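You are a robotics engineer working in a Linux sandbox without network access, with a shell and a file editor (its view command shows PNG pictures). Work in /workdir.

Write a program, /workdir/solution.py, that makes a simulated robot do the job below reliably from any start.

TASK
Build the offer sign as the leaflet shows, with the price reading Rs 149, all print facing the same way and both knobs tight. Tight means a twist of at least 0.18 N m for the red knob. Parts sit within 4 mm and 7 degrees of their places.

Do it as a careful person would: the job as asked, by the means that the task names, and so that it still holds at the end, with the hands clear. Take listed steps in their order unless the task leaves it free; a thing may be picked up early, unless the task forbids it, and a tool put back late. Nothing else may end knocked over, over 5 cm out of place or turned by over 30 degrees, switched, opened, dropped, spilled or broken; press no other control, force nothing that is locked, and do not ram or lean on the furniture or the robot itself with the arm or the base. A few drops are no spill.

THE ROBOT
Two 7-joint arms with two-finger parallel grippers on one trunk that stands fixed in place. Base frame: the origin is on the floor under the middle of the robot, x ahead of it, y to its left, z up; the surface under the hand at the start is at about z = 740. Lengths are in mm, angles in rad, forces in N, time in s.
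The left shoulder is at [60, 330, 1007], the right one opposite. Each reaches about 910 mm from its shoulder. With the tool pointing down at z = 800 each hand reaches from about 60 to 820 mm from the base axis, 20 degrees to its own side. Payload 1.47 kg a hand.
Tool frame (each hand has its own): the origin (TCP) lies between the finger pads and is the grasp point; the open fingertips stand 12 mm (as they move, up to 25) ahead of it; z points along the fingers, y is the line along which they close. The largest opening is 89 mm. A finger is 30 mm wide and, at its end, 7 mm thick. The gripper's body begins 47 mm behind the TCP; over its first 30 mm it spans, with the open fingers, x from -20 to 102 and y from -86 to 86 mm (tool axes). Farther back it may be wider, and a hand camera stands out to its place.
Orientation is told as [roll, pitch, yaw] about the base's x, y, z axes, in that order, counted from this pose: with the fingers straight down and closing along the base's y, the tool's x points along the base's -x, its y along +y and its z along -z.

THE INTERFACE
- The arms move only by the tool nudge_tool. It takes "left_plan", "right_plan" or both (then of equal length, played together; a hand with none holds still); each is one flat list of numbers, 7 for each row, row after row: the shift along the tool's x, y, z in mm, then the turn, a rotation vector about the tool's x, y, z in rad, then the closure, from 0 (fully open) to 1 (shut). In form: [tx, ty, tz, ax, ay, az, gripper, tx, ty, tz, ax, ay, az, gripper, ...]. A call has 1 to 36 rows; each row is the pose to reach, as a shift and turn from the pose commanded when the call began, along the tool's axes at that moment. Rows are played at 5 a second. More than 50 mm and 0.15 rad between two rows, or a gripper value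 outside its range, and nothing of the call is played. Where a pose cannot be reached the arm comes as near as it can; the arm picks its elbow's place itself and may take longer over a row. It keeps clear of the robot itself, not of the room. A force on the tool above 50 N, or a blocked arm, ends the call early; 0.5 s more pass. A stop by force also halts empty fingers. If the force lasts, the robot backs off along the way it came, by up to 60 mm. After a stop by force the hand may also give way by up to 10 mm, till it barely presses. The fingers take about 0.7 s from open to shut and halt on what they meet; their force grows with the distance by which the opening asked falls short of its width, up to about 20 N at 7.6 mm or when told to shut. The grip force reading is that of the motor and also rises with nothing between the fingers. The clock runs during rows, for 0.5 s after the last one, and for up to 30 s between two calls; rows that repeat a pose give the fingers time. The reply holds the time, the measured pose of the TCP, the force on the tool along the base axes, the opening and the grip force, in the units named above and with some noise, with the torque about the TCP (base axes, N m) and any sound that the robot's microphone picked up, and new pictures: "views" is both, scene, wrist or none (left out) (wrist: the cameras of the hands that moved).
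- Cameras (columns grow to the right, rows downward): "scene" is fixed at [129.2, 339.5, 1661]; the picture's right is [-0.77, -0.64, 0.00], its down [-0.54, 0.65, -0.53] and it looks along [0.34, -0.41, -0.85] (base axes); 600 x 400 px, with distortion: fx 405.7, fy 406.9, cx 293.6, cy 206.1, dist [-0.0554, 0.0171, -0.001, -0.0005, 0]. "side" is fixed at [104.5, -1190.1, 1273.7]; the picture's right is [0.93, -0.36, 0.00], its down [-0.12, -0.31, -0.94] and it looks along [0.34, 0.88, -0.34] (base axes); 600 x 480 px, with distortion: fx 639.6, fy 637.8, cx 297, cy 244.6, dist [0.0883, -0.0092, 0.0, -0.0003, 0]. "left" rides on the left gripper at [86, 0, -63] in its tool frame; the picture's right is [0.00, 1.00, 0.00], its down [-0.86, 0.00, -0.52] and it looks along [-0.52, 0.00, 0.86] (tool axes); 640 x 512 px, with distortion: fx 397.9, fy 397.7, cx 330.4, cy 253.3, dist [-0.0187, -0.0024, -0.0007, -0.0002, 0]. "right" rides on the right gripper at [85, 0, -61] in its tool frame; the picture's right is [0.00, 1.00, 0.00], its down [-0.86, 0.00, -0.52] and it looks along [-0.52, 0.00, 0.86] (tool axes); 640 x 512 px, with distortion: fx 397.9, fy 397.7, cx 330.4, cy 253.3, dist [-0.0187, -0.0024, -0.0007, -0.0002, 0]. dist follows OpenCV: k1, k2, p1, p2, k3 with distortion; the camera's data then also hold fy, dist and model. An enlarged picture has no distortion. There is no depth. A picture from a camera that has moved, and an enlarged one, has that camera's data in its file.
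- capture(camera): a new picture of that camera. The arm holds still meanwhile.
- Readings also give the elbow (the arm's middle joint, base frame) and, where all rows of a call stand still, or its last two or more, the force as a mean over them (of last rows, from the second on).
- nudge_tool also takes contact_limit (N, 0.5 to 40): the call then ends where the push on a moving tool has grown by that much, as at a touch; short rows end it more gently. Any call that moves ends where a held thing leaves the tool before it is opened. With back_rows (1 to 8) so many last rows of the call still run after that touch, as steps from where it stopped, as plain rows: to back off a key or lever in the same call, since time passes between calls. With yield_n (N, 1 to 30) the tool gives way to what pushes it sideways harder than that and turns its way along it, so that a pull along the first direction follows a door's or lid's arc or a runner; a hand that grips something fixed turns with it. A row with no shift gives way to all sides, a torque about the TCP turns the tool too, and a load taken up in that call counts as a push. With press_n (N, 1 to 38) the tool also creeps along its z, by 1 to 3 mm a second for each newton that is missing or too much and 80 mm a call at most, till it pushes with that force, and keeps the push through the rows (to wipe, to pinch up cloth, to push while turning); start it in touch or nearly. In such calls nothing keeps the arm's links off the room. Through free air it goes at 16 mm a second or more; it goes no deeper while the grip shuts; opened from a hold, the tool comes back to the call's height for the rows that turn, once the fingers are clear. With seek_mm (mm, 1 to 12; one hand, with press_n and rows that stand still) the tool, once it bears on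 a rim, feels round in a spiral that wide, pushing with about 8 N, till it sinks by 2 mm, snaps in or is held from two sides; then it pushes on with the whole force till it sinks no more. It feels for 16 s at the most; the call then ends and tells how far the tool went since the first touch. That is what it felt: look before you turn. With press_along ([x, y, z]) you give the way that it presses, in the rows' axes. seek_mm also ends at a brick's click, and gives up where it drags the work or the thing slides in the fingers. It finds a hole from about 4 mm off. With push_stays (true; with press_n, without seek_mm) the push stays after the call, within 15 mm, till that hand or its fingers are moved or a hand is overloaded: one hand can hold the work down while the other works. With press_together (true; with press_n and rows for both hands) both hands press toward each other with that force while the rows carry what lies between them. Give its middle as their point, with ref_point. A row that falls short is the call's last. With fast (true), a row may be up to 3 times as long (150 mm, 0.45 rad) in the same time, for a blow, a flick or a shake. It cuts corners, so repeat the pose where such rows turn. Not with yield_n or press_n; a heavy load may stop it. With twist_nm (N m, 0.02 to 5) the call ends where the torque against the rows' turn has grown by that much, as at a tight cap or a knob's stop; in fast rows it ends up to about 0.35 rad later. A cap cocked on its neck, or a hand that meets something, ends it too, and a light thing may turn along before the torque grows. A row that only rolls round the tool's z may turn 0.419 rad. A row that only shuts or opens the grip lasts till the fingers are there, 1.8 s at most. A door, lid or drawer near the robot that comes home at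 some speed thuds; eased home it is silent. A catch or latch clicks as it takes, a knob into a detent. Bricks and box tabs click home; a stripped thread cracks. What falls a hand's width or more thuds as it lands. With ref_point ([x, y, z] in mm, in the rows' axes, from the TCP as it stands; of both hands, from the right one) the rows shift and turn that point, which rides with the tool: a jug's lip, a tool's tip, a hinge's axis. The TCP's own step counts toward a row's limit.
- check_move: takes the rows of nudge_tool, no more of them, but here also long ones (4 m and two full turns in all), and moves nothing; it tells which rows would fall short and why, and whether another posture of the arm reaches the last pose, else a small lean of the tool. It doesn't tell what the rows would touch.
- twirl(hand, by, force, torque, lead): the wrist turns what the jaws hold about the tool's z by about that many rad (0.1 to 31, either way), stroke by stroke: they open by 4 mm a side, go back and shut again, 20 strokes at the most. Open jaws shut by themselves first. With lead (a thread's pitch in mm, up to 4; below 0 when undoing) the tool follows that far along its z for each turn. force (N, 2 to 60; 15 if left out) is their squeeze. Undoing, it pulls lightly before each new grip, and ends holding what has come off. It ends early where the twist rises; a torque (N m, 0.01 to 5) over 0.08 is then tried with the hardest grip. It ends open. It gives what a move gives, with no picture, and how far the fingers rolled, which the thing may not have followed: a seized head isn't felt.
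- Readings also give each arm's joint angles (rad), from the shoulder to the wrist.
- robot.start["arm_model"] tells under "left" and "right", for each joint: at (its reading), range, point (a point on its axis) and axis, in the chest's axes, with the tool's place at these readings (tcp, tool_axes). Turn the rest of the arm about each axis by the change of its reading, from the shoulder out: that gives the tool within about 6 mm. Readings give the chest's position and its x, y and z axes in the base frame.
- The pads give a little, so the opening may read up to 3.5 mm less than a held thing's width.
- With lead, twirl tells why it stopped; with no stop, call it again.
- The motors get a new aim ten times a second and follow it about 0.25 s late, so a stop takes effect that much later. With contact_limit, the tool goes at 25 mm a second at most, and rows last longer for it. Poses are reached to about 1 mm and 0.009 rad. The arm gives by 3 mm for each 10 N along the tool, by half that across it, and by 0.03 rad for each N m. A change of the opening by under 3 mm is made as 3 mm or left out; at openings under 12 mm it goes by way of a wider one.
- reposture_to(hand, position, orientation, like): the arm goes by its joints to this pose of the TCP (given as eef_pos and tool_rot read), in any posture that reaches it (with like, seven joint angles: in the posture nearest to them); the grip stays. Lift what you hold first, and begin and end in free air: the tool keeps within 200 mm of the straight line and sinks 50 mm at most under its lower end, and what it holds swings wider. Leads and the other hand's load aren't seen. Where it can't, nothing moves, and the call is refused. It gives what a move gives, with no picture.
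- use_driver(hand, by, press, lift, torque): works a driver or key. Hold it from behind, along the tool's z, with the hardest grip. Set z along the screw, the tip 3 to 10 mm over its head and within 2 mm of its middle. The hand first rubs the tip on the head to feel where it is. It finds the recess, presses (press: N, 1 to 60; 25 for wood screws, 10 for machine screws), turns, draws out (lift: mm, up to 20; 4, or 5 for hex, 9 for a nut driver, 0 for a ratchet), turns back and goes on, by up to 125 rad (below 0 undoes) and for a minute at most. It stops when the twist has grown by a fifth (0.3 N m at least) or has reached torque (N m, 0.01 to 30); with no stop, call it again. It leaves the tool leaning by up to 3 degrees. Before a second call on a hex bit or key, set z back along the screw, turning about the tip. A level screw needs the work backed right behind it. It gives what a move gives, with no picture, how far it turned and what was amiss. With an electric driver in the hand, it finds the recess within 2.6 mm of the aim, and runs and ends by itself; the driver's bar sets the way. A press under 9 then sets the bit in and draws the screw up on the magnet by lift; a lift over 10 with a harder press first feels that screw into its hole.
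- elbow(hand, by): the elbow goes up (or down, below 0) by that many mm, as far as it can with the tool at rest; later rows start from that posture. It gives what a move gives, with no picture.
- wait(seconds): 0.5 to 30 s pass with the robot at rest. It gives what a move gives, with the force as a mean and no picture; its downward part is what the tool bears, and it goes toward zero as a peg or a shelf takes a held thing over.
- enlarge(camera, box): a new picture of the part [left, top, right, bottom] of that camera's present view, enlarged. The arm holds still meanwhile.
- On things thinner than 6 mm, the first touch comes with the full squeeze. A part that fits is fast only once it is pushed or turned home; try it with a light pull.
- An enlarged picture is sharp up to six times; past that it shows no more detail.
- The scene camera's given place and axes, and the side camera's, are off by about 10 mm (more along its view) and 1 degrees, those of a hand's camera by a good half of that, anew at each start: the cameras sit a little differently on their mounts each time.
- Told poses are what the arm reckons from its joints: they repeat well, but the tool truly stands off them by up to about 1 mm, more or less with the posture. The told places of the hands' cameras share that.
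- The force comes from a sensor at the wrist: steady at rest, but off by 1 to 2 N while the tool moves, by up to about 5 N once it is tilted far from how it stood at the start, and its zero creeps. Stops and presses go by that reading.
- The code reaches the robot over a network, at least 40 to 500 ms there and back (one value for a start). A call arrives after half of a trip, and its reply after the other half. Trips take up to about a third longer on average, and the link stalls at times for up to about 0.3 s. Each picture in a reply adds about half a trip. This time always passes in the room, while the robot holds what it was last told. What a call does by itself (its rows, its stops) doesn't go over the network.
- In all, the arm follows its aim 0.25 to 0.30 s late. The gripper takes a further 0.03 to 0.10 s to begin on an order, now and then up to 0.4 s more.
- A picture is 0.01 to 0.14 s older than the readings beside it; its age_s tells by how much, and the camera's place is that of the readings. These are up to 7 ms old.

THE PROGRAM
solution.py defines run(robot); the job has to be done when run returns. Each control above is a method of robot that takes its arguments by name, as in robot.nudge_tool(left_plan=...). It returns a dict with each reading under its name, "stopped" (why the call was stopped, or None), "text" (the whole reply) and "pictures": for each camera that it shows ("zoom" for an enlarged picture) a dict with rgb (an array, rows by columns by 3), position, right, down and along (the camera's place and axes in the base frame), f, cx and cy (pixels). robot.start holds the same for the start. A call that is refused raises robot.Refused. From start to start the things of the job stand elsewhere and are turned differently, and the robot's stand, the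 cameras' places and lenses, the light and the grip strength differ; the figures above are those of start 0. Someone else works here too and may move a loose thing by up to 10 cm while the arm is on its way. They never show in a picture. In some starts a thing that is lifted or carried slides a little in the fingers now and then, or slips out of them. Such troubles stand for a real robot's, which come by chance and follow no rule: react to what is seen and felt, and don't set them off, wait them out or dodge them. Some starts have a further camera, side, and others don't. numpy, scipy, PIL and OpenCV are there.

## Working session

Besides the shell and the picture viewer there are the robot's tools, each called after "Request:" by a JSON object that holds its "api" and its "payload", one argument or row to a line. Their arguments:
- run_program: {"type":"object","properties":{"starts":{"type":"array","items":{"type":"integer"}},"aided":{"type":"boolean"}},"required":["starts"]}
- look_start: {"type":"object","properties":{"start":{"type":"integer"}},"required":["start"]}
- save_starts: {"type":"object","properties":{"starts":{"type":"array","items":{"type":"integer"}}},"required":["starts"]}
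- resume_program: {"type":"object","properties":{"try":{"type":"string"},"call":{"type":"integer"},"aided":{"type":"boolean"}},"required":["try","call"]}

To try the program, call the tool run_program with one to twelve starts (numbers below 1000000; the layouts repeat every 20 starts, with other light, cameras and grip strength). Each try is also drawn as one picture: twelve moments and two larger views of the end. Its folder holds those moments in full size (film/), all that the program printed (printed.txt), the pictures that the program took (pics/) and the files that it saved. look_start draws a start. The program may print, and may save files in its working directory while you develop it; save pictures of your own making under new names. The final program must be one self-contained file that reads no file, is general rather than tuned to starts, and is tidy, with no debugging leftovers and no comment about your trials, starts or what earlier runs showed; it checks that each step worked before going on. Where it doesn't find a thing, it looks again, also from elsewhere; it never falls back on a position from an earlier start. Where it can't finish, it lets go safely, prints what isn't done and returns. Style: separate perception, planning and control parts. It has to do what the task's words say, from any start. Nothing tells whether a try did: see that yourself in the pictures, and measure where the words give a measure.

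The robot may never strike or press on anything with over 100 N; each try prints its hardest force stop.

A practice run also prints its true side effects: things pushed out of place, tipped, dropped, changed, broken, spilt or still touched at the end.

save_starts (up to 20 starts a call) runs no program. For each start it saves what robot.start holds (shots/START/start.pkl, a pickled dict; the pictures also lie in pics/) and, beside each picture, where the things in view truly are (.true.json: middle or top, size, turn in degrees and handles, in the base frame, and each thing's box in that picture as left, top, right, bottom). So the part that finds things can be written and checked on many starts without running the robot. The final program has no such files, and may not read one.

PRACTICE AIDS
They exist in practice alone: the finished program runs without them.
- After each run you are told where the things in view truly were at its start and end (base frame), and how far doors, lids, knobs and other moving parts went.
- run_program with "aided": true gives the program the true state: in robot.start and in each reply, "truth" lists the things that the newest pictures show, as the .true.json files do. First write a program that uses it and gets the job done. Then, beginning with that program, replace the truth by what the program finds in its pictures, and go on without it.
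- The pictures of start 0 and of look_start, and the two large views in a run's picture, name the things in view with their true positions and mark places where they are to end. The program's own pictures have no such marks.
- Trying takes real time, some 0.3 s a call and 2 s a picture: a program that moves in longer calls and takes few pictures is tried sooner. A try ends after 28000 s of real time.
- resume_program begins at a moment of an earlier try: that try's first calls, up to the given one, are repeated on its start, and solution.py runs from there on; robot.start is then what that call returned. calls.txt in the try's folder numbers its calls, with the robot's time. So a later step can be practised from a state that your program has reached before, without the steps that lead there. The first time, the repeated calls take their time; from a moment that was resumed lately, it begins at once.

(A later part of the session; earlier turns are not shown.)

```bash
cd /workdir; cat src/e_plan.py src/f_control.py
```

```text
from d_find import *

# =============================================================================
# Planning: reach, clearance and routes
# =============================================================================

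OPEN = 88.7
ROW_SHIFT, ROW_TURN = 48, 0.145


def tool_axes(yaw, pitch=0):
    return turn(EZ, yaw) @ turn(EY, pitch) @ TOOL_DOWN


def attitude(T):
    """A tool's lean from straight down as a rotation vector, and its yaw."""
    axis = np.cross(-EZ, T[:3, 2])
    swing = unit(axis) * np.arctan2(np.linalg.norm(axis), -T[2, 2])
    return swing, heading(-Rotation.from_rotvec(-swing).apply(T[:3, 0]))


def between(start, end, shift=ROW_SHIFT, angle=ROW_TURN):
    """Rows from one pose straight to another."""
    step = difference(end, start)
    count = int(np.ceil(max(np.linalg.norm(step[:3]) / shift, np.linalg.norm(step[3:]) / angle, 1)))
    return [stepped(start, step * k / count) for k in range(1, count + 1)]


class Reach:
    """What one arm can reach, reckoned from where its wrist has to be."""

    def __init__(self, shoulder):
        self.shoulder = shoulder

    def wrist(self, T):
        return T[:3, 3] - 246.7 * T[:3, 2] - self.shoulder

    def stretch(self, T):
        wrist, along = self.wrist(T), T[:3, 2]
        return np.linalg.norm(wrist - 76 * unit(wrist - along * (wrist @ along)))

    def twist(self, T):
        """The tool's yaw against the arm, from 0 to 360 degrees; the last joint's stop lies at both ends."""
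        return (attitude(T)[1] - heading(self.wrist(T))) % 360

    def strain(self, T):
        """0 for an easy pose, 1 or more for one out of reach."""
        return max(0, (self.stretch(T) - 560) / 80, (abs(self.twist(T) - 180) - 110) / 45,
                   (240 - np.linalg.norm(self.wrist(T)[:2])) / 90)

    def drawn_in(self, T):
        inward = unit(-self.wrist(T) * (1, 1, 0))
        while self.stretch(T) > 630 and self.wrist(T) @ inward < 0:
            T = shifted(T, 5 * inward)
        return T


def clearance(T, opening, obstacles, load=None, floor=TABLE):
    """The room round a hand and its load, which is a shape and its pose in the tool frame; 40 mm at most."""
    least = 40
    for frame, boxes in [(T, hand_boxes(opening))] + ([(T @ load[1], load[0].boxes)] if load else []):
        corners = apply(frame, box_corners(boxes).reshape(-1, 3))
        near = obstacles[((obstacles > corners.min(axis=0) - 40) & (obstacles < corners.max(axis=0) + 40)).all(axis=1)]
        least = min(least, distance(apply(inverse(frame), near), boxes), corners[:, 2].min() - floor)
    return least


def route(reach, start, twist, goal, opening, obstacles, load):
    """Rows through free air to a goal, over or round what is in the way, or None."""
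    (swing, yaw), (last_swing, last_yaw) = attitude(start), attitude(goal)
    sweep = reach.twist(goal) - twist - wrap(reach.twist(start) - twist)
    sweep += wrap(last_yaw - yaw - sweep)
    angle = np.radians(abs(sweep)) + np.linalg.norm(last_swing - swing)

    def at(position, share):
        lean_now = Rotation.from_rotvec(swing + share * (last_swing - swing)).as_matrix()
        return pose(position, lean_now @ tool_axes(yaw + share * sweep))

    def rows(stops, fineness):
        for (a, done), (b, share) in zip(stops, stops[1:]):
            count = int(np.ceil(fineness * max(np.linalg.norm(b - a) / ROW_SHIFT, (share - done) * angle / ROW_TURN)))
            yield from (at(a + (b - a) * k / count, done + (share - done) * k / count) for k in range(1, count + 1))
            if count and share in (0, 1):
                yield at(b, share)

    def room(T):
        return clearance(T, opening, obstacles, load, TABLE + 35)

    ends = [(T[:3, 3], room(T)) for T in (start, goal)]

    def passable(T):
        needed = min(20, *(least - 2 + 0.15 * np.linalg.norm(T[:3, 3] - place) for place, least in ends))
        return reach.stretch(T) < 644 and room(T) > needed

    first, last = start[:3, 3], goal[:3, 3]
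    ways = [[(first, 0), (last, 1)]]
    for height in np.arange(max(first[2], last[2]), 1200, 35):
        for bend in (0, -130, 130):
            places = (first, 0), ((first + last) / 2 + bend * EX, 0.5), (last, 1)
            high = [(reach.drawn_in(at((*place[:2], height), share))[:3, 3], share) for place, share in places]
            ways.append([(first, 0), *high, (last, 1)])
    return next((list(rows(way, 1)) for way in ways if all(map(passable, rows(way, 2)))), None)


def looking_at(target, yaw, elevation, distance_to):
    """The tool pose from which a hand's camera has the target in the middle of its picture."""
    axes = tool_axes(yaw, elevation - 58.9)
    return pose(target - axes @ ((86, 0, -62) + distance_to * np.array([-0.517, 0, 0.856])), axes)


def viewpoint(reach, target, yaw, elevation, distance_to, obstacles, load=None, leeway=75):
    """A pose to look from that is as near the wish as reach and room allow, or None."""
    options = []
    for aside, tilt, further in itertools.product(range(-leeway, leeway + 1, 15), (0, -10, 10, -20), (0, 50, 110)):
        wish = looking_at(target, yaw + aside, elevation + tilt, distance_to + further)
        T = reach.drawn_in(wish)
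        off, strain = gap(T, wish)[0] / distance_to, reach.strain(T)
        if strain < 0.9 and off < 0.3 and elevation + tilt > 30:
            options.append((abs(aside) / 30 + abs(tilt) / 12 + further / 70 + 6 * off + strain ** 2, T))
    options.sort(key=lambda option: option[0])
    return next((T for _, T in options if clearance(T, OPEN, obstacles, load, TABLE + 30) > 25), None)


# =============================================================================
# Planning: grasps
# =============================================================================

STANDOFF = 55
PAD = lattice((-13.5, 0, -22.5), (13.5, 0, -1.5), 3)


@dataclass
class Handling:
    """How a kind of part is held, and how it goes in."""
    width: float        # between the fingers
    opening: float      # to come and go with
    spots: list         # where the middle of the pads may be, as (x, z)
    floor: float        # the fingers stay above this z
    pitches: tuple
    entry: float        # how far above its seat it meets its hole
    clear: float        # how far above its seat it is clear of everything
    capture: float      # how far off it still finds its hole


BLOCK = Handling(20, 44, [(0, 53)], 25, (0, 15, 30, 45), 10, 78, 1.3)
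HANDLING = {
    "post": Handling(12, 40, [(0, 112), (0, 88)], 62, (0, 20, 45), 22, 36, 2.0),
    "price rail": Handling(26, 46, [(25, 15), (-25, 15), (0, 15), (45, 15), (-45, 15)], 3, (0, 15, 30), 80.4, 114, 1.6),
    "top rail": Handling(10, 30, [(0, 24), (30, 24), (-30, 24)], 12, (0, 15, 30), 21, 34, 1.8),
    "knob": Handling(26.7, 45, [(0, 19)], 7, (0,), 4.8, 18, 1.5),
    "poster": Handling(1.2, 24, [(0, 60), (-30, 60), (30, 60)], 35, (0, 15, 30), 16, 30, 1.5),
    **dict.fromkeys(["block", *BLOCK_WIDTHS], BLOCK),
}


@dataclass(eq=False)
class Grasp:
    tool: np.ndarray    # in the part's frame
    width: float
    opening: float
    cost: float


def approach(T):
    """The most downward way in which open fingers can pass a part."""
    return unit(T[2, 1] * T[:3, 1] - EZ)


def standoff(T, by=STANDOFF):
    return shifted(T, -by * approach(T))


def grasp_at(part, spot, axes, width, opening, cost, floor=-np.inf):
    """A grasp with the pads on a spot, drawn back until the fingers clear the ground; None if too little is held."""
    tool = pose(spot + (12 - fingertip(width)) * axes[:, 2], axes)
    corners = box_corners(finger_boxes(opening)).reshape(-1, 3) + (0, 0, fingertip(width) - fingertip(opening))
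    for _ in range(30):
        if apply(tool, corners)[:, 2].min() > floor - 0.1 and apply(part.pose @ tool, corners)[:, 2].min() > part.bottom + 2.4:
            break
        tool = shifted(tool, -axes[:, 2])
    pads = apply(tool, PAD + (0, 0, fingertip(width)))[:, None]
    area = 9 * ((pads > part.shape.boxes[:, 0]) & (pads < part.shape.boxes[:, 1])).all(axis=2).any(axis=1).sum()
    return Grasp(tool, width, opening, cost + 300 / area) if area >= 60 else None


def fitting_grasps(part):
    """The grasps with which a part can be put into the sign."""
    way = HANDLING[part.kind]
    yaws = np.arange(0, 360, 360 / max(2, part.shape.symmetry))
    pitches = sorted({sign * pitch for pitch in way.pitches for sign in (1, -1)})
    for (rank, (x, z)), yaw, pitch in itertools.product(enumerate(way.spots), yaws, pitches):
        axes = tool_axes(yaw, pitch)
        if (part.pose[:3, :3] @ axes)[2, 2] < -np.cos(np.radians(53)):
            yield grasp_at(part, np.array([x, 0, z]), axes, way.width, way.opening, 0.3 * rank + abs(pitch) / 10, way.floor)


def passing_grasps(part):
    """Grasps with level fingers, by which a part can be lifted however it lies."""
    rotation = part.pose[:3, :3]
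    across = [rotation @ turn(EZ, 36 * k) @ EY for k in range(5)] if part.kind == "knob" else rotation.T
    for axis, sign, pitch, offset in itertools.product(across, (90, -90), (0, 22, -22, 45, -45), (0, 35, -35)):
        if abs(axis[2]) < 0.72 and (offset == 0 or "rail" in part.kind):
            axes = rotation.T @ tool_axes(heading(axis) + sign, pitch)
            extent = part.shape.corners @ axes[:, 1]
            width, spot = np.ptp(extent), part.shape.middle + offset * EX
            if width < 56:
                spot = spot + axes[:, 1] * ((extent.max() + extent.min()) / 2 - spot @ axes[:, 1])
                yield grasp_at(part, spot, axes, width, width + 18, abs(pitch) / 20 + abs(offset) / 30)


def pose_cost(reach, T, opening, obstacles, rise):
    """How awkward a pose and the one above it are; infinite if they can't be taken."""
    strain = max(reach.strain(T), reach.strain(standoff(T, rise)))
    room = clearance(T, opening, obstacles) if strain < 1 else 0
    if room < 1 or clearance(standoff(T, 30), opening, obstacles) < 1:
        return np.inf
    return 3 * strain ** 4 + 4 * ramp(-room, -8, -1)


def pick_options(reach, part, grasps, obstacles):
    """The grasps that a hand can take, with their costs, the best first."""
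    options = [(grasp.cost + pose_cost(reach, part.pose @ grasp.tool, grasp.opening, obstacles, STANDOFF), grasp)
               for grasp in grasps if grasp]
    return sorted((option for option in options if option[0] < np.inf), key=lambda option: option[0])


def plan_fitting(reach, part, goal, obstacles):
    """The cost, grasp and turn about the seat's axis of the best way to fit a part, or None."""
    best = None
    for cost, grasp in pick_options(reach, part, fitting_grasps(part), obstacles):
        if best and cost > best[0]:
            break
        for yaw in np.arange(0, 360, 360 / part.shape.symmetry):
            T = goal @ pose(rotation=turn(EZ, yaw)) @ grasp.tool
            total = cost + pose_cost(reach, T, grasp.opening, obstacles, HANDLING[part.kind].clear)
            if total < (best[0] if best else np.inf):
                best = total, grasp, yaw
    return best


def righted(rotation, tool):
    """The most upright attitude in which a hand can set down a part that it holds with these tool axes."""
    held = rotation @ tool
    options = [Rotation.align_vectors([EZ], [rotation[:, 2]])[0].as_matrix(), np.eye(3)]
    options += [turn(held[:, 1], angle) for angle in (90, -90)]
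    options += [turn(held[:, 0], angle) for angle in (45, -45)]
    options = [option @ rotation for option in options if (option @ held)[2, 2] < -np.cos(np.radians(53))]
    return max(options, key=lambda option: option[2, 2], default=rotation)


def set_down_poses(reach, part, grasp, room, obstacles):
    """Poses on the bare table at which a held part can be let go, the nearest first."""
    rotation = righted(part.pose[:3, :3], grasp.tool[:3, :3])
    places, rooms = GRID[::8, ::8].reshape(-1, 2), room[::8, ::8].ravel()
    order = np.argsort(np.linalg.norm(places - part.middle[:2], axis=1) - 3 * np.minimum(rooms, 70))
    fingers = apply(grasp.tool, box_corners(finger_boxes(grasp.opening)).reshape(-1, 3))
    for place in places[order][rooms[order] > 35][:150]:
        for yaw in range(0, 360, 30):
            T = resting(part.shape, turn(EZ, yaw) @ rotation, place, TABLE)
            T = raised(T, max(0.5, TABLE + 2.5 - apply(T, fingers)[:, 2].min()))
            if (map_values(room, apply(T, part.shape.core)).min() > 30
                    and pose_cost(reach, T @ grasp.tool, grasp.opening, obstacles, STANDOFF) < 1.5):
                yield T


# =============================================================================
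# Planning: drawing the foot near
# =============================================================================

AXLE = 60


def sockets(foot):
    return apply(foot, [(-SPAN, 0, 0), (SPAN, 0, 0)])


def workable(foot, reaches, clutter, limit):
    """Whether both hands reach both sockets, with room to work."""
    far = max(np.linalg.norm((place - reach.shoulder)[:2]) for place in sockets(foot) for reach in reaches)
    return far < limit and all(clearance(foot @ pose((x, 0, height), tool_axes(yaw)), 45, clutter) > 10
                               for x, height in ((-60, 140), (60, 140), (-108, 190), (108, 190)) for yaw in (0, 180))


def trailed(foot, end, first, run, second):
    """The foot's poses when it is led by one socket: it swings about a point near its other end like a trailer."""
    axle = pose((-end * AXLE, 0, 0))
    poses = [foot @ axle]
    for step in (pose(rotation=turn(EZ, first)), pose((run, 0, 0)), pose(rotation=turn(EZ, second))):
        poses += between(poses[-1], poses[-1] @ step, 10, 0.06)
    return [T @ inverse(axle) for T in poses]


def drag_options(foot, end, room, reaches):
    """Swing, run and swing that keep the foot on the bare table, with costs that favour an easy reach."""
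    swings, runs = np.arange(-96, 97, 6), np.arange(-220, 221, 10)
    first, run, second = np.meshgrid(swings, runs, swings, indexing="ij")
    way = np.exp(1j * np.radians(heading(foot[:3, 0]) + first))
    axle = complex(*apply(foot, (-end * AXLE, 0, 0))[:2]) + run * way
    way = way * np.exp(1j * np.radians(second))
    rim = lattice((-125, -50), (125, 50), 25)
    rim = rim[(np.abs(rim) == (125, 50)).any(axis=1)] @ (1, 1j) + end * AXLE
    spots = axle[..., None] + way[..., None] * rim
    margin = map_values(room, np.stack([spots.real, spots.imag], axis=-1)).min(axis=-1)
    i, j = len(swings) // 2, len(runs) // 2
    free = margin >= min(8, margin[i, j, i])

    def unbroken(passable, middle, axis):
        halves = np.split(passable, [middle], axis)
        before = np.flip(np.logical_and.accumulate(np.flip(halves[0], axis), axis), axis)
        return np.concatenate([before, np.logical_and.accumulate(halves[1], axis)], axis)

    free = unbroken(free[:, j:j + 1, i:i + 1], i, 0) & unbroken(free[:, :, i:i + 1], j, 1) & unbroken(free, i, 2)
    far = np.max([np.abs(axle + way * (end * AXLE + x) - complex(*reach.shoulder[:2]))
                  for x in (-SPAN, SPAN) for reach in reaches], axis=0)
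    cost = 6 * np.maximum(far, 660) + 1.5 * (np.abs(first) + np.abs(second)) + 0.5 * np.abs(run) - 6 * np.minimum(margin, 25)
    return [(value, end, *moves) for value, *moves in zip(cost[free], first[free], run[free], second[free])]


def plan_drag(foot, reaches, room, obstacles, clutter):
    """The hand, its grasp on a socket and the foot's poses that bring the foot within easy reach, or None."""
    options = sorted(option for end in (1, -1) for option in drag_options(foot, end, room, reaches.values()))
    for _, end, *moves in options[:3000]:
        poses = trailed(foot, end, *moves)
        if not workable(poses[-1], reaches.values(), clutter, np.inf):
            continue
        for yaw, (hand, reach) in itertools.product((0, 180, 90, 270), reaches.items()):
            grasp = Grasp(pose((end * SPAN, 0, PLATE_TOP + 4 + fingertip(22.8)), tool_axes(yaw)), 22.8, 45, 0)
            tools = [T @ grasp.tool for T in [*poses[::3], poses[-1]]]
            if (np.ptp([reach.twist(T) for T in tools]) < 200
                    and all(pose_cost(reach, T, grasp.opening, obstacles, STANDOFF) < 2.5 for T in tools)):
                return hand, grasp, poses
    return None
from e_plan import *

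# =============================================================================
# Control: one arm
# =============================================================================


class Setback(Exception):
    """A step didn't go as planned."""


class Arm:
    """One arm with its gripper and camera, and the part that it holds."""

    def __init__(self, robot, hand, readings):
        self.robot, self.hand, self.readings = robot, hand, readings
        self.side = 1 if hand == "left" else -1
        shoulder = np.array(readings["arm_model"][hand]["point"][0]) @ np.array(readings["chest axes"])
        self.reach = Reach(readings["chest position"] + shoulder)
        self.camera = Camera()
        self.aim, self.closure = self.tool, 0.0
        self.load, self.grip = None, None

    def reading(self, name):
        return np.array(self.readings[f"{self.hand}_{name}"])

    @property
    def tool(self):
        return pose(self.reading("eef_pos"), Rotation.from_euler("xyz", self.reading("tool_rot")).as_matrix() @ TOOL_DOWN)

    @property
    def opening(self):
        return float(np.clip(self.reading("gripper_width"), 0, OPEN))

    @property
    def twist(self):
        return 180 + self.side * np.degrees(self.reading("joint angles")[6])

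    @property
    def cargo(self):
        return self.load and (self.load.shape, self.grip)

    def call(self, control, **arguments):
        reply = getattr(self.robot, control)(**arguments)
        self.readings.update(reply)
        return reply

    def play(self, poses, closures=None, **options):
        """Plays poses as rows, and returns why the arm stopped early, or None."""
        closures = closures or [self.closure] * len(poses)
        for first in range(0, len(poses), 18):
            batch = list(zip(poses, closures))[first:first + 18]
            rows = [np.r_[difference(inverse(self.aim) @ T, np.eye(4)), closure] for T, closure in batch]
            reply = self.call("nudge_tool", **{f"{self.hand}_plan": np.ravel(rows).tolist()}, **options)
            self.aim, self.closure = batch[-1]
            stopped = reply["stopped"] or ("out of reach" if "out of reach" in reply["text"] else None)
            if stopped:
                self.aim = self.tool
            if self.load:
                self.load.pose = self.tool @ self.grip
            if stopped:
                return stopped
        return None

    def line(self, goal, step=ROW_SHIFT, **options):
        return self.play([*between(self.aim, goal, step), goal], **options)

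    def glide(self, poses):
        """Plays poses through free air, and learns how the arm comes to rest off its aim."""
        stopped = self.play(poses)
        if stopped:
            raise Setback(f"the {self.hand} arm stopped: {stopped}")
        self.aim = stepped(self.aim, 0.4 * difference(self.tool, self.aim))

    def shift_to(self, goal, step=ROW_SHIFT):
        self.glide([*between(self.aim, goal, step), goal])

    def travel(self, goal, obstacles, opening=None):
        """Goes to a pose by a clear route; empty fingers take the opening on the way."""
        if self.load or opening is None:
            opening = self.opening
        poses = route(self.reach, self.aim, self.twist, goal, max(opening, self.opening), obstacles, self.cargo)
        if poses is None:
            raise Setback(f"there is no clear way for the {self.hand} hand")
        if not self.load:
            self.closure = 1 - opening / OPEN
        self.glide(poses or [goal])

    def set_fingers(self, opening):
        self.play([self.aim], [1 - opening / OPEN])

    def hold(self, part, grip):
        self.load, self.grip = part, grip

    def let_go(self, opening):
        self.load = None
        self.set_fingers(opening)

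    def wrench(self):
        """The mean force and torque on the resting tool."""
        self.call("wait", seconds=0.5)
        return np.r_[self.reading("wrist_force"), self.reading("wrist_torque")]

    def look(self):
        picture = self.robot.capture(camera=self.hand)["pictures"][self.hand]
        return View(picture, self.camera, self.tool, self.opening, self.load and (self.load, self.load.pose))

    def raise_elbow(self):
        self.call("elbow", hand=self.hand, by=150)
        self.aim = self.tool

    @property
    def contorted(self):
        return np.abs(self.reading("joint angles")[[2, 4]]).max() > 1.3

    def unwind(self):
        """Takes the plain elbow-up posture at the present pose."""
        joints = self.reading("joint angles")
        like = [-np.radians(heading(self.reach.wrist(self.tool))), 0, 0, joints[3], 0, 1.4, joints[6]]
        try:
            self.call("reposture_to", hand=self.hand, position=self.reading("eef_pos").tolist(),
                      orientation=self.reading("tool_rot").tolist(), like=[float(angle) for angle in like])
        except self.robot.Refused:
            self.raise_elbow()
        self.aim = self.tool
```

```bash
cd /workdir; cat src/g_job.py
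```

```text
from f_control import *

# =============================================================================
# Control: the job
# =============================================================================

# The leaflet's steps: the part, what it is fitted to, and where.
STEPS = [
    *(("post", "foot", (x, 0, PLATE_TOP)) for x in (-SPAN, SPAN)),
    ("price rail", "foot", (0, 0, COLLAR_TOP)),
    *((text, "price rail", (x, 0, 6)) for text, x in POCKETS.items()),
    ("top rail", "foot", (0, 0, SHOULDER)),
    *(("knob", "top rail", (x, 0, STUD_TOP - SHOULDER - 4.8)) for x in (-SPAN, SPAN)),
    ("poster", "top rail", (0, 0, RAIL_TOP - SHOULDER)),
]
# Where to try a part on its hole, in units of the hole's capture.
PECKS = [np.zeros(3)] + [radius * turn(EZ, angle) @ EY for radius, angles in (
    (1, (0, 180, 60, 240, 120, 300)), (1.9, (90, 270, 30, 210, 150, 330, 0, 180))) for angle in angles]


class Unfinished(Exception):
    """The job can't go on."""


class Job:
    """Builds the sign, with one arm at work and the other out of the way."""

    def __init__(self, robot):
        readings = dict(robot.start)
        self.arms = {hand: Arm(robot, hand, readings) for hand in ("left", "right")}
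        self.arm = self.arms["left"]
        self.scene = Scene()
        self.spurned = []

    # ----- arms

    def park(self, arm):
        arm.travel(pose((330, 480 * arm.side, 1080), tool_axes(90 * arm.side)), self.scene.obstacles())
        if arm.contorted:
            arm.unwind()

    def use(self, arm):
        if arm is not self.arm or arm.contorted:
            self.park(self.arm)
        self.arm = arm

    def nearer_arm(self, place):
        return self.arms["left" if place[1] > 0 else "right"]

    def back_off(self, by=STANDOFF):
        self.arm.shift_to(self.arm.reach.drawn_in(standoff(self.arm.aim, by)), 25)

    # ----- looking

    def look_at(self, target, yaw, elevation, distance_to, leeway=75):
        """A list of the one view that comes nearest to the wish; empty if there is no place to look from."""
        arm, obstacles = self.arm, self.scene.obstacles()
        T = viewpoint(arm.reach, np.array(target, float), yaw, elevation, distance_to, obstacles, arm.cargo, leeway)
        if T is None:
            return []
        arm.travel(T, obstacles, OPEN)
        return [arm.look()]

    def look_round(self, target, distance_to):
        """Views of a place from both sides."""
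        bearing = heading(target - self.arm.reach.shoulder)
        twists = (60, 300) if self.arm.twist < 180 else (300, 60)
        return [view for twist in twists for view in self.look_at(target, bearing + twist, 62, distance_to, 30)]

    def sweep(self, ahead):
        """Views of the whole table from both hands."""
        views = []
        for arm in sorted(self.arms.values(), key=lambda arm: arm is not self.arm):
            self.use(arm)
            own = []
            for aside, yaw, distance_to in ((140, 15, 500), (320, 50, 440), (300, 305, 440)):
                own += self.look_at((ahead, aside * arm.side, TABLE), yaw * arm.side, 62, distance_to)
            if arm.camera.table_colour is None:
                arm.camera.table_colour = table_colour(own)
            views += own
        return views

    def survey(self):
        """Finds the foot, calibrates both cameras on it, and finds the parts."""
        scene, views = self.scene, []
        for arm in self.arms.values():
            arm.raise_elbow()
        self.park(self.arms["right"])
        for ahead in (590, 470, 700, 590):
            views = views[-12:] + self.sweep(ahead)
            sightings = agreeing([sighting for view in views[-6:] for sighting in foot_sightings(view)])
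            if not sightings:
                continue
            scene.foot = Body("foot", level(max(sightings, key=lambda sighting: sighting[1].support)[1].pose))
            scene.table = Table(views, scene.foot)
            for arm in sorted(self.arms.values(), key=lambda arm: arm is not self.arm):
                self.use(arm)
                close = [view for yaw, elevation in ((275, 70), (20, 55), (75, 75))
                         for view in self.look_at(scene.foot.middle, yaw * arm.side, elevation, 320)]
                own = [sighting for sighting in sightings if sighting[0].camera is arm.camera]
                foot = calibrate(arm.camera, agreeing(own + [found for view in close for found in foot_sightings(view)]))
                if foot is None:
                    break
                scene.foot.pose, views = foot, views + close
            else:
                scene.table = Table(views, scene.foot)
                scene.take_stock(views)
                return
        raise Unfinished("the foot isn't to be found")

    def find_sign(self):
        """Measures the foot anew, wherever it has got to."""
        scene = self.scene
        for distance_to in (330, 440, 520):
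            views = self.look_round(scene.foot.middle, distance_to)
            if views and scene.follow_sign(views, 6):
                return
            sightings = agreeing([sighting for view in views for sighting in foot_sightings(view)])
            if sightings:
                scene.move_sign(level(sightings[-1][1].pose))
        raise Unfinished("the foot isn't to be found")

    def search(self, place):
        self.use(self.nearer_arm(place))
        views = self.look_round(np.array([*place[:2], TABLE + 20]), 400)
        if len(views) > 1:
            self.scene.take_stock(views)

    def read(self, part):
        """Looks at a block or the price rail until its front is known."""
        scene, views = self.scene, list(part.views)
        self.use(self.nearer_arm(part.middle))
        bearing = heading(part.middle - self.arm.reach.shoulder)
        if part.pose[:3, 1] @ (turn(EZ, bearing) @ EX - 2 * EZ) < 0:
            part.pose = part.pose @ HALF_TURN
        prints = scene.study(part, views)
        for aside in (0, 20, -20):
            inward = part.pose[:3, 1]
            if part.read or inward[2] > 0.6:
                break
            yaw = heading(inward) + aside if inward[2] > -0.6 else bearing + 60 * self.arm.side + 3 * aside
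            fresh = self.look_at(part.middle, yaw, 45 if inward[2] > -0.6 else 65, 280, 45)
            views += fresh
            prints = scene.study(part, views)
            if prints == [None, None] and not part.read:
                part.pose = part.pose @ HALF_TURN
            for other in scene.loose:
                if fresh and other.kind == "block" and not other.read and other is not part:
                    scene.study(other, other.views + fresh)
        if not part.read and prints != [None, ""] and part.pose[2, 2] > -0.5:
            scene.loose.remove(part)
        part.read = True

    def find(self, kind):
        """Loose parts of a kind, or else blocks that may be it; looks further afield until there is one."""
        scene = self.scene
        places = [scene.foot.middle + (0, aside, 0) for aside in (-280, 280, 0)]
        places += [(x, y) for x in (450, 700) for y in (-130, -400, 130, 400)]
        for place in [None, *places]:
            if place is not None:
                self.search(place)
            for part in sorted(scene.loose, key=lambda part: part.middle[0]):
                if family(part.kind) == family(kind) and not part.read and all(
                        other.kind != kind or not other.read for other in scene.loose):
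                    self.read(part)
            for wanted in (kind, family(kind)):
                parts = [part for part in scene.loose if part.kind == wanted and part.read]
                if parts:
                    return parts
        raise Unfinished(f"the {kind} isn't to be found")

    def lose(self, part):
        """Looks for a part that isn't where it was thought to be."""
        if part in self.scene.loose:
            self.scene.loose.remove(part)
        self.search(part.middle)

    # ----- the foot

    def draw_foot_near(self):
        """Slides the foot over the table until both hands reach both of its sockets."""
        scene, reaches = self.scene, {hand: arm.reach for hand, arm in self.arms.items()}
        for _ in range(4):
            if workable(scene.foot.pose, reaches.values(), scene.table.clutter, 682):
                return
            plan = plan_drag(scene.foot.pose, reaches, scene.room(scene.foot), scene.obstacles(scene.foot),
                             scene.table.clutter)
            if plan is None:
                return
            hand, grasp, poses = plan
            self.use(self.arms[hand])
            arm = self.arm
            arm.travel(standoff(poses[0] @ grasp.tool), scene.obstacles(), grasp.opening)
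            if scene.follow_sign([arm.look()]) and gap(scene.foot.pose, poses[0])[0] < 8:
                tools = [scene.foot.pose @ inverse(poses[0]) @ T @ grasp.tool for T in poses]
                arm.shift_to(standoff(tools[0]))
                if not arm.line(tools[0], contact_limit=6):
                    arm.set_fingers(0)
                    if abs(arm.opening - grasp.width) < 4:
                        arm.play(tools[1:], contact_limit=22)
                        scene.move_sign(level(arm.tool @ inverse(grasp.tool)))
                    arm.set_fingers(grasp.opening)
                self.back_off()
            self.find_sign()

    # ----- picking and setting down

    def pick(self, part, grasp):
        arm, scene = self.arm, self.scene
        views = [view for view in part.views if view.camera is arm.camera][-3:]
        if len(views) < 2:
            views += self.look_at(part.middle, attitude(part.pose @ grasp.tool)[1] + 70, 55, 260, 135)
        for _ in range(3):
            expected = part.pose @ grasp.tool
            arm.travel(standoff(expected), scene.obstacles(), grasp.opening)
            if not scene.follow_part(part, views + [arm.look()]):
                self.lose(part)
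                raise Setback(f"the {part.kind} has moved")
            tool = part.pose @ grasp.tool
            if np.all(np.less(gap(tool, expected), (5, 5))):
                break
        arm.play([standoff(tool)] * 2 if gap(arm.aim, standoff(tool))[1] < 8 else between(arm.aim, standoff(tool)))
        if arm.line(tool, contact_limit=6) and gap(arm.tool, tool)[0] > 4:
            self.spurned.append(tool)
            raise Setback(f"the fingers met something at the {part.kind}")
        arm.set_fingers(0)
        if not max(0.6 * grasp.width - 3, 0.4) < arm.opening < grasp.width + 3:
            arm.set_fingers(grasp.opening)
            self.back_off()
            self.spurned.append(tool)
            self.lose(part)
            raise Setback(f"the fingers didn't close on the {part.kind}")
        scene.loose.remove(part)
        grip = inverse(arm.tool) @ part.pose
        arm.hold(part, shifted(grip, (inverse(grasp.tool)[1, 3] - grip[1, 3]) * EY))
        obstacles = scene.obstacles()
        lifts = [height for height in range(34, 140, 15)
                 if clearance(raised(arm.aim, height), arm.opening, obstacles, arm.cargo) > 6]
        arm.shift_to(raised(arm.aim, min(lifts, default=34)), 15)
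        self.check_grip(arm.look())

    def check_grip(self, view):
        """Updates how the held part sits in the fingers."""
        arm = self.arm
        pads = arm.tool @ pose((0, 0, fingertip(arm.opening) - 12))
        if arm.opening < 0.4:
            raise Setback(f"the {arm.load.kind} has slipped out")
        if arm.load.kind != "poster":
            result = follow(arm.load, [view], self.scene.bodies(), pads, (1.2, 0.4, 1.2), (0.6, 2, 0.6), 5)
            if result.support < 0.4:
                raise Setback(f"the {arm.load.kind} doesn't show in the fingers")
            arm.load.pose, arm.grip = result.pose, inverse(arm.tool) @ result.pose

    def set_down(self, host=None, seat=None):
        """Stands the held part on the bare table, as upright as it can, and if possible ready to be fitted."""
        arm, scene, part = self.arm, self.scene, self.arm.load
        grasp, obstacles = Grasp(inverse(arm.grip), arm.opening, arm.opening + 16, 0), scene.obstacles()
        poses = list(itertools.islice(set_down_poses(arm.reach, part, grasp, scene.room(), obstacles), 30))
        if not poses:
            raise Unfinished(f"there is no room for the {part.kind}")
        ready = (T for T in poses if host and (plan_fitting(
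            arm.reach, Body(part.kind, T, part.shape), host.pose @ seat, obstacles) or [np.inf])[0] < 5)
        T = next(ready, poses[0])
        arm.travel(raised(T, 45) @ grasp.tool, obstacles)
        self.check_grip(arm.look())
        arm.shift_to(raised(T, 12) @ inverse(arm.grip))
        arm.line(T @ inverse(arm.grip), 4, contact_limit=4)
        arm.let_go(grasp.opening)
        self.back_off()
        part.views = []
        scene.loose.append(part)
        self.lose(part)

    def rearrange(self, part, host, seat):
        """Moves a part that can't be fitted from where it lies."""
        obstacles, options = self.scene.obstacles(part), []
        for arm in self.arms.values():
            for cost, grasp in pick_options(arm.reach, part, self.untried(part, passing_grasps(part)), obstacles):
                options.append((cost - 12 * righted(part.pose[:3, :3], grasp.tool[:3, :3])[2, 2], arm, grasp))
        if not options:
            raise Unfinished(f"the {part.kind} can't be grasped")
        _, arm, grasp = min(options, key=lambda option: option[0])
        self.use(arm)
        self.pick(part, grasp)
        self.set_down(host, seat)

    def untried(self, part, grasps):
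        return [grasp for grasp in grasps if grasp and not any(
            np.all(np.less(gap(part.pose @ grasp.tool, T), (8, 10))) for T in self.spurned)]

    # ----- fitting

    def sight(self, host):
        """Measures the sign and the held part from where the hand is."""
        view, scene = self.arm.look(), self.scene
        self.check_grip(view)
        if not scene.follow_sign([view]):
            self.find_sign()
            raise Setback("the sign has moved")
        if host is not scene.foot:
            result = follow(host, [view], scene.bodies(), host.centred, (1.0, 1.0, 0.2), (0.2, 0.1, 0.5), 2.5)
            if result.support > 0.45:
                host.pose = result.pose

    def insert(self, host, seat):
        """Tries the held part on its hole until it goes in, seats it and lets go."""
        arm, way = self.arm, HANDLING[self.arm.load.kind]
        tries = [0, 0]

        def tool_at(height):
            first, second = (way.capture * PECKS[count] for count in tries)
            nudge = pose((first + second) / 2, turn(EZ, np.degrees((second[1] - first[1]) / (2 * SPAN))))
            return raised(host.pose @ nudge @ seat, height) @ inverse(arm.grip)

        arm.travel(tool_at(way.clear), self.scene.obstacles())
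        self.sight(host)
        if way.clear > way.entry + 20:
            arm.shift_to(tool_at(way.clear))
            if arm.line(tool_at(way.entry + 10), contact_limit=5):
                raise Setback(f"the {arm.load.kind} met something on its way down")
            self.sight(host)
        while True:
            arm.shift_to(tool_at(way.entry + 6))
            rest = arm.wrench()
            arm.line(tool_at(way.entry - 4.2), 4)
            push = arm.wrench() - rest
            if push[2] < 1.8:
                break
            along = (arm.tool[:3, 3] + np.cross(EZ, push[3:]) / push[2] * 1000 - arm.load.middle) @ host.pose[:3, 0]
            ends = [along < 45, along > -45] if "rail" in arm.load.kind else [True, True]
            arm.line(raised(arm.aim, 14))
            tries = [count + missed for count, missed in zip(tries, ends)]
            if max(tries) >= len(PECKS):
                raise Setback(f"the {arm.load.kind} doesn't go in")
            self.sight(host)
        if way.entry > 5:
            arm.line(tool_at(0.3), 10, contact_limit=8)
        part = arm.load
        arm.let_go(way.opening)
        part.pose = host.pose @ seat
        return part

    def confirm(self, part):
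        """Checks from two sides that a part sits where it should, and counts it to the sign if so."""
        arm, scene, way = self.arm, self.scene, HANDLING[part.kind]
        scene.fitted.append(part)
        self.back_off(max(STANDOFF, way.clear if part.kind == "price rail" else 0))
        views = [arm.look()]
        views += self.look_at(part.middle, attitude(arm.aim)[1] + (70 if arm.twist < 180 else -70), 52, 260, 135)
        scene.follow_sign(views)
        result = follow(part, views, scene.bodies(), part.centred, 1.5, (1.5, 1, 1) if "rail" in part.kind else 2)
        seen = Body(part.kind, result.pose, part.shape)
        if result.support > 0.4 and np.linalg.norm(seen.middle - part.middle) < 4 and lean(seen.pose) < 5:
            if "rail" in part.kind:
                part.pose = level(seen.pose, part.pose[2, 3])
            return
        scene.fitted.remove(part)
        if result.support > 0.55:
            part.pose, part.views = result.pose, views
            scene.loose.append(part)
        else:
            self.lose(part)
        raise Setback(f"the {part.kind} isn't seated")

    def tighten(self, knob, rail):
        """Turns a knob down stroke by stroke, with the fingers a little outside so as to pass the ridge."""
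        arm, obstacles = self.arm, self.scene.obstacles(knob, rail)
        outside = 8 * np.sign((knob.middle - rail.middle) @ rail.pose[:3, 0])
        axis = pose((*knob.pose[:2, 3], TABLE + 165.5 + fingertip(27)), level(rail.pose)[:3, :3])

        def tool_at(angle, yaw):
            return axis @ pose(rotation=turn(EZ, angle)) @ pose((outside, 0, 0), tool_axes(yaw))

        def awkwardness(yaw):
            tools = [tool_at(angle, yaw) for angle in (-36, 0, 36)]
            return (sum(arm.reach.strain(T) ** 4 - min(clearance(T, 34, obstacles), 6) for T in tools)
                    + (np.ptp([arm.reach.twist(T) for T in tools]) > 180) * 100)

        yaw = min((0, 180), key=awkwardness)

        def arc(start, end):
            return [tool_at(angle, yaw) for angle in np.linspace(start, end, int(abs(end - start) / 8.2) + 2)[1:]]

        arm.travel(raised(tool_at(0, yaw), 35), self.scene.obstacles(), 38)
        if arm.line(tool_at(0, yaw), contact_limit=6):
            raise Setback("the fingers met something at the knob")
        rest, angle, firm = arm.wrench(), 0, 0
        for _ in range(50):
            start = angle + 36 * ((36 - angle) // 36)
            back = [arm.aim, *arc(angle, start), tool_at(start, yaw), tool_at(start, yaw)]
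            arm.play(back, [1 - 34 / OPEN] * (len(back) - 1) + [1.0])
            if not 22 < arm.opening < 31:
                raise Setback("the knob isn't between the fingers")
            angle = max(start - 30, -36) if firm else -36
            if arm.play(arc(start, angle), twist_nm=0.26 if firm else 0.13) or firm:
                angle = float(np.clip(wrap(heading(arm.tool[:3, 0]) - heading(tool_at(0, yaw)[:3, 0])), -36, 36))
                torque = (arm.wrench() - rest)[5]
                firm = firm + 1 if torque > 0.1 else 0
                if firm > 1 and torque > 0.22 or firm > 6:
                    break
        arm.set_fingers(36)
        self.back_off()
        if not firm:
            raise Setback("the knob doesn't tighten")
        knob.pose = pose((*knob.pose[:2, 3], TABLE + RAIL_TOP), knob.pose[:3, :3])

    def recover(self):
        """Gets the working hand clear and empty after a setback."""
        arm, part = self.arm, self.arm.load
        if part and arm.opening < 0.4:
            arm.let_go(50)
            self.lose(part)
        elif part:
            self.back_off(30)
            self.set_down()
        else:
            arm.set_fingers(max(arm.opening, min(arm.opening + 12, 50)))
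            self.back_off(40)

    def install(self, kind, host_kind, place):
        scene, seat = self.scene, pose(place)
        host = next(body for body in [scene.foot, *scene.fitted] if body.kind == host_kind)
        parts, plans = self.find(kind), []
        for part, arm in itertools.product(parts, self.arms.values()):
            plan = part.kind == kind and plan_fitting(arm.reach, part, host.pose @ seat, scene.obstacles(part))
            if plan:
                plans.append((plan[0] + 0.5 * (arm is not self.nearer_arm(part.middle)), arm, part, *plan[1:]))
        if not plans:
            self.rearrange(parts[0], host, seat)
            return False
        _, arm, part, grasp, yaw = min(plans, key=lambda plan: plan[0])
        self.use(arm)
        self.pick(part, grasp)
        self.insert(host, seat @ pose(rotation=turn(EZ, yaw)))
        self.confirm(part)
        if kind == "knob":
            self.tighten(part, host)
        return True

    def persist(self, action, *arguments):
        """Repeats an action until it says that it is done."""
        reason, setback = "nothing came of it", False
        for _ in range(10):
            try:
                if setback:
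                    self.recover()
                setback = False
                if action(*arguments) is not False:
                    return
            except Setback as trouble:
                reason, setback = str(trouble), True
        raise Unfinished(reason)

    def build(self):
        self.persist(self.survey)
        self.persist(self.draw_foot_near)
        for step in STEPS:
            self.persist(self.install, *step)
        self.persist(self.park, self.arm)


def run(robot):
    job = Job(robot)
    try:
        job.build()
        print("The sign is built.")
    except Unfinished as reason:
        print(f"Not done: {reason}.")
```

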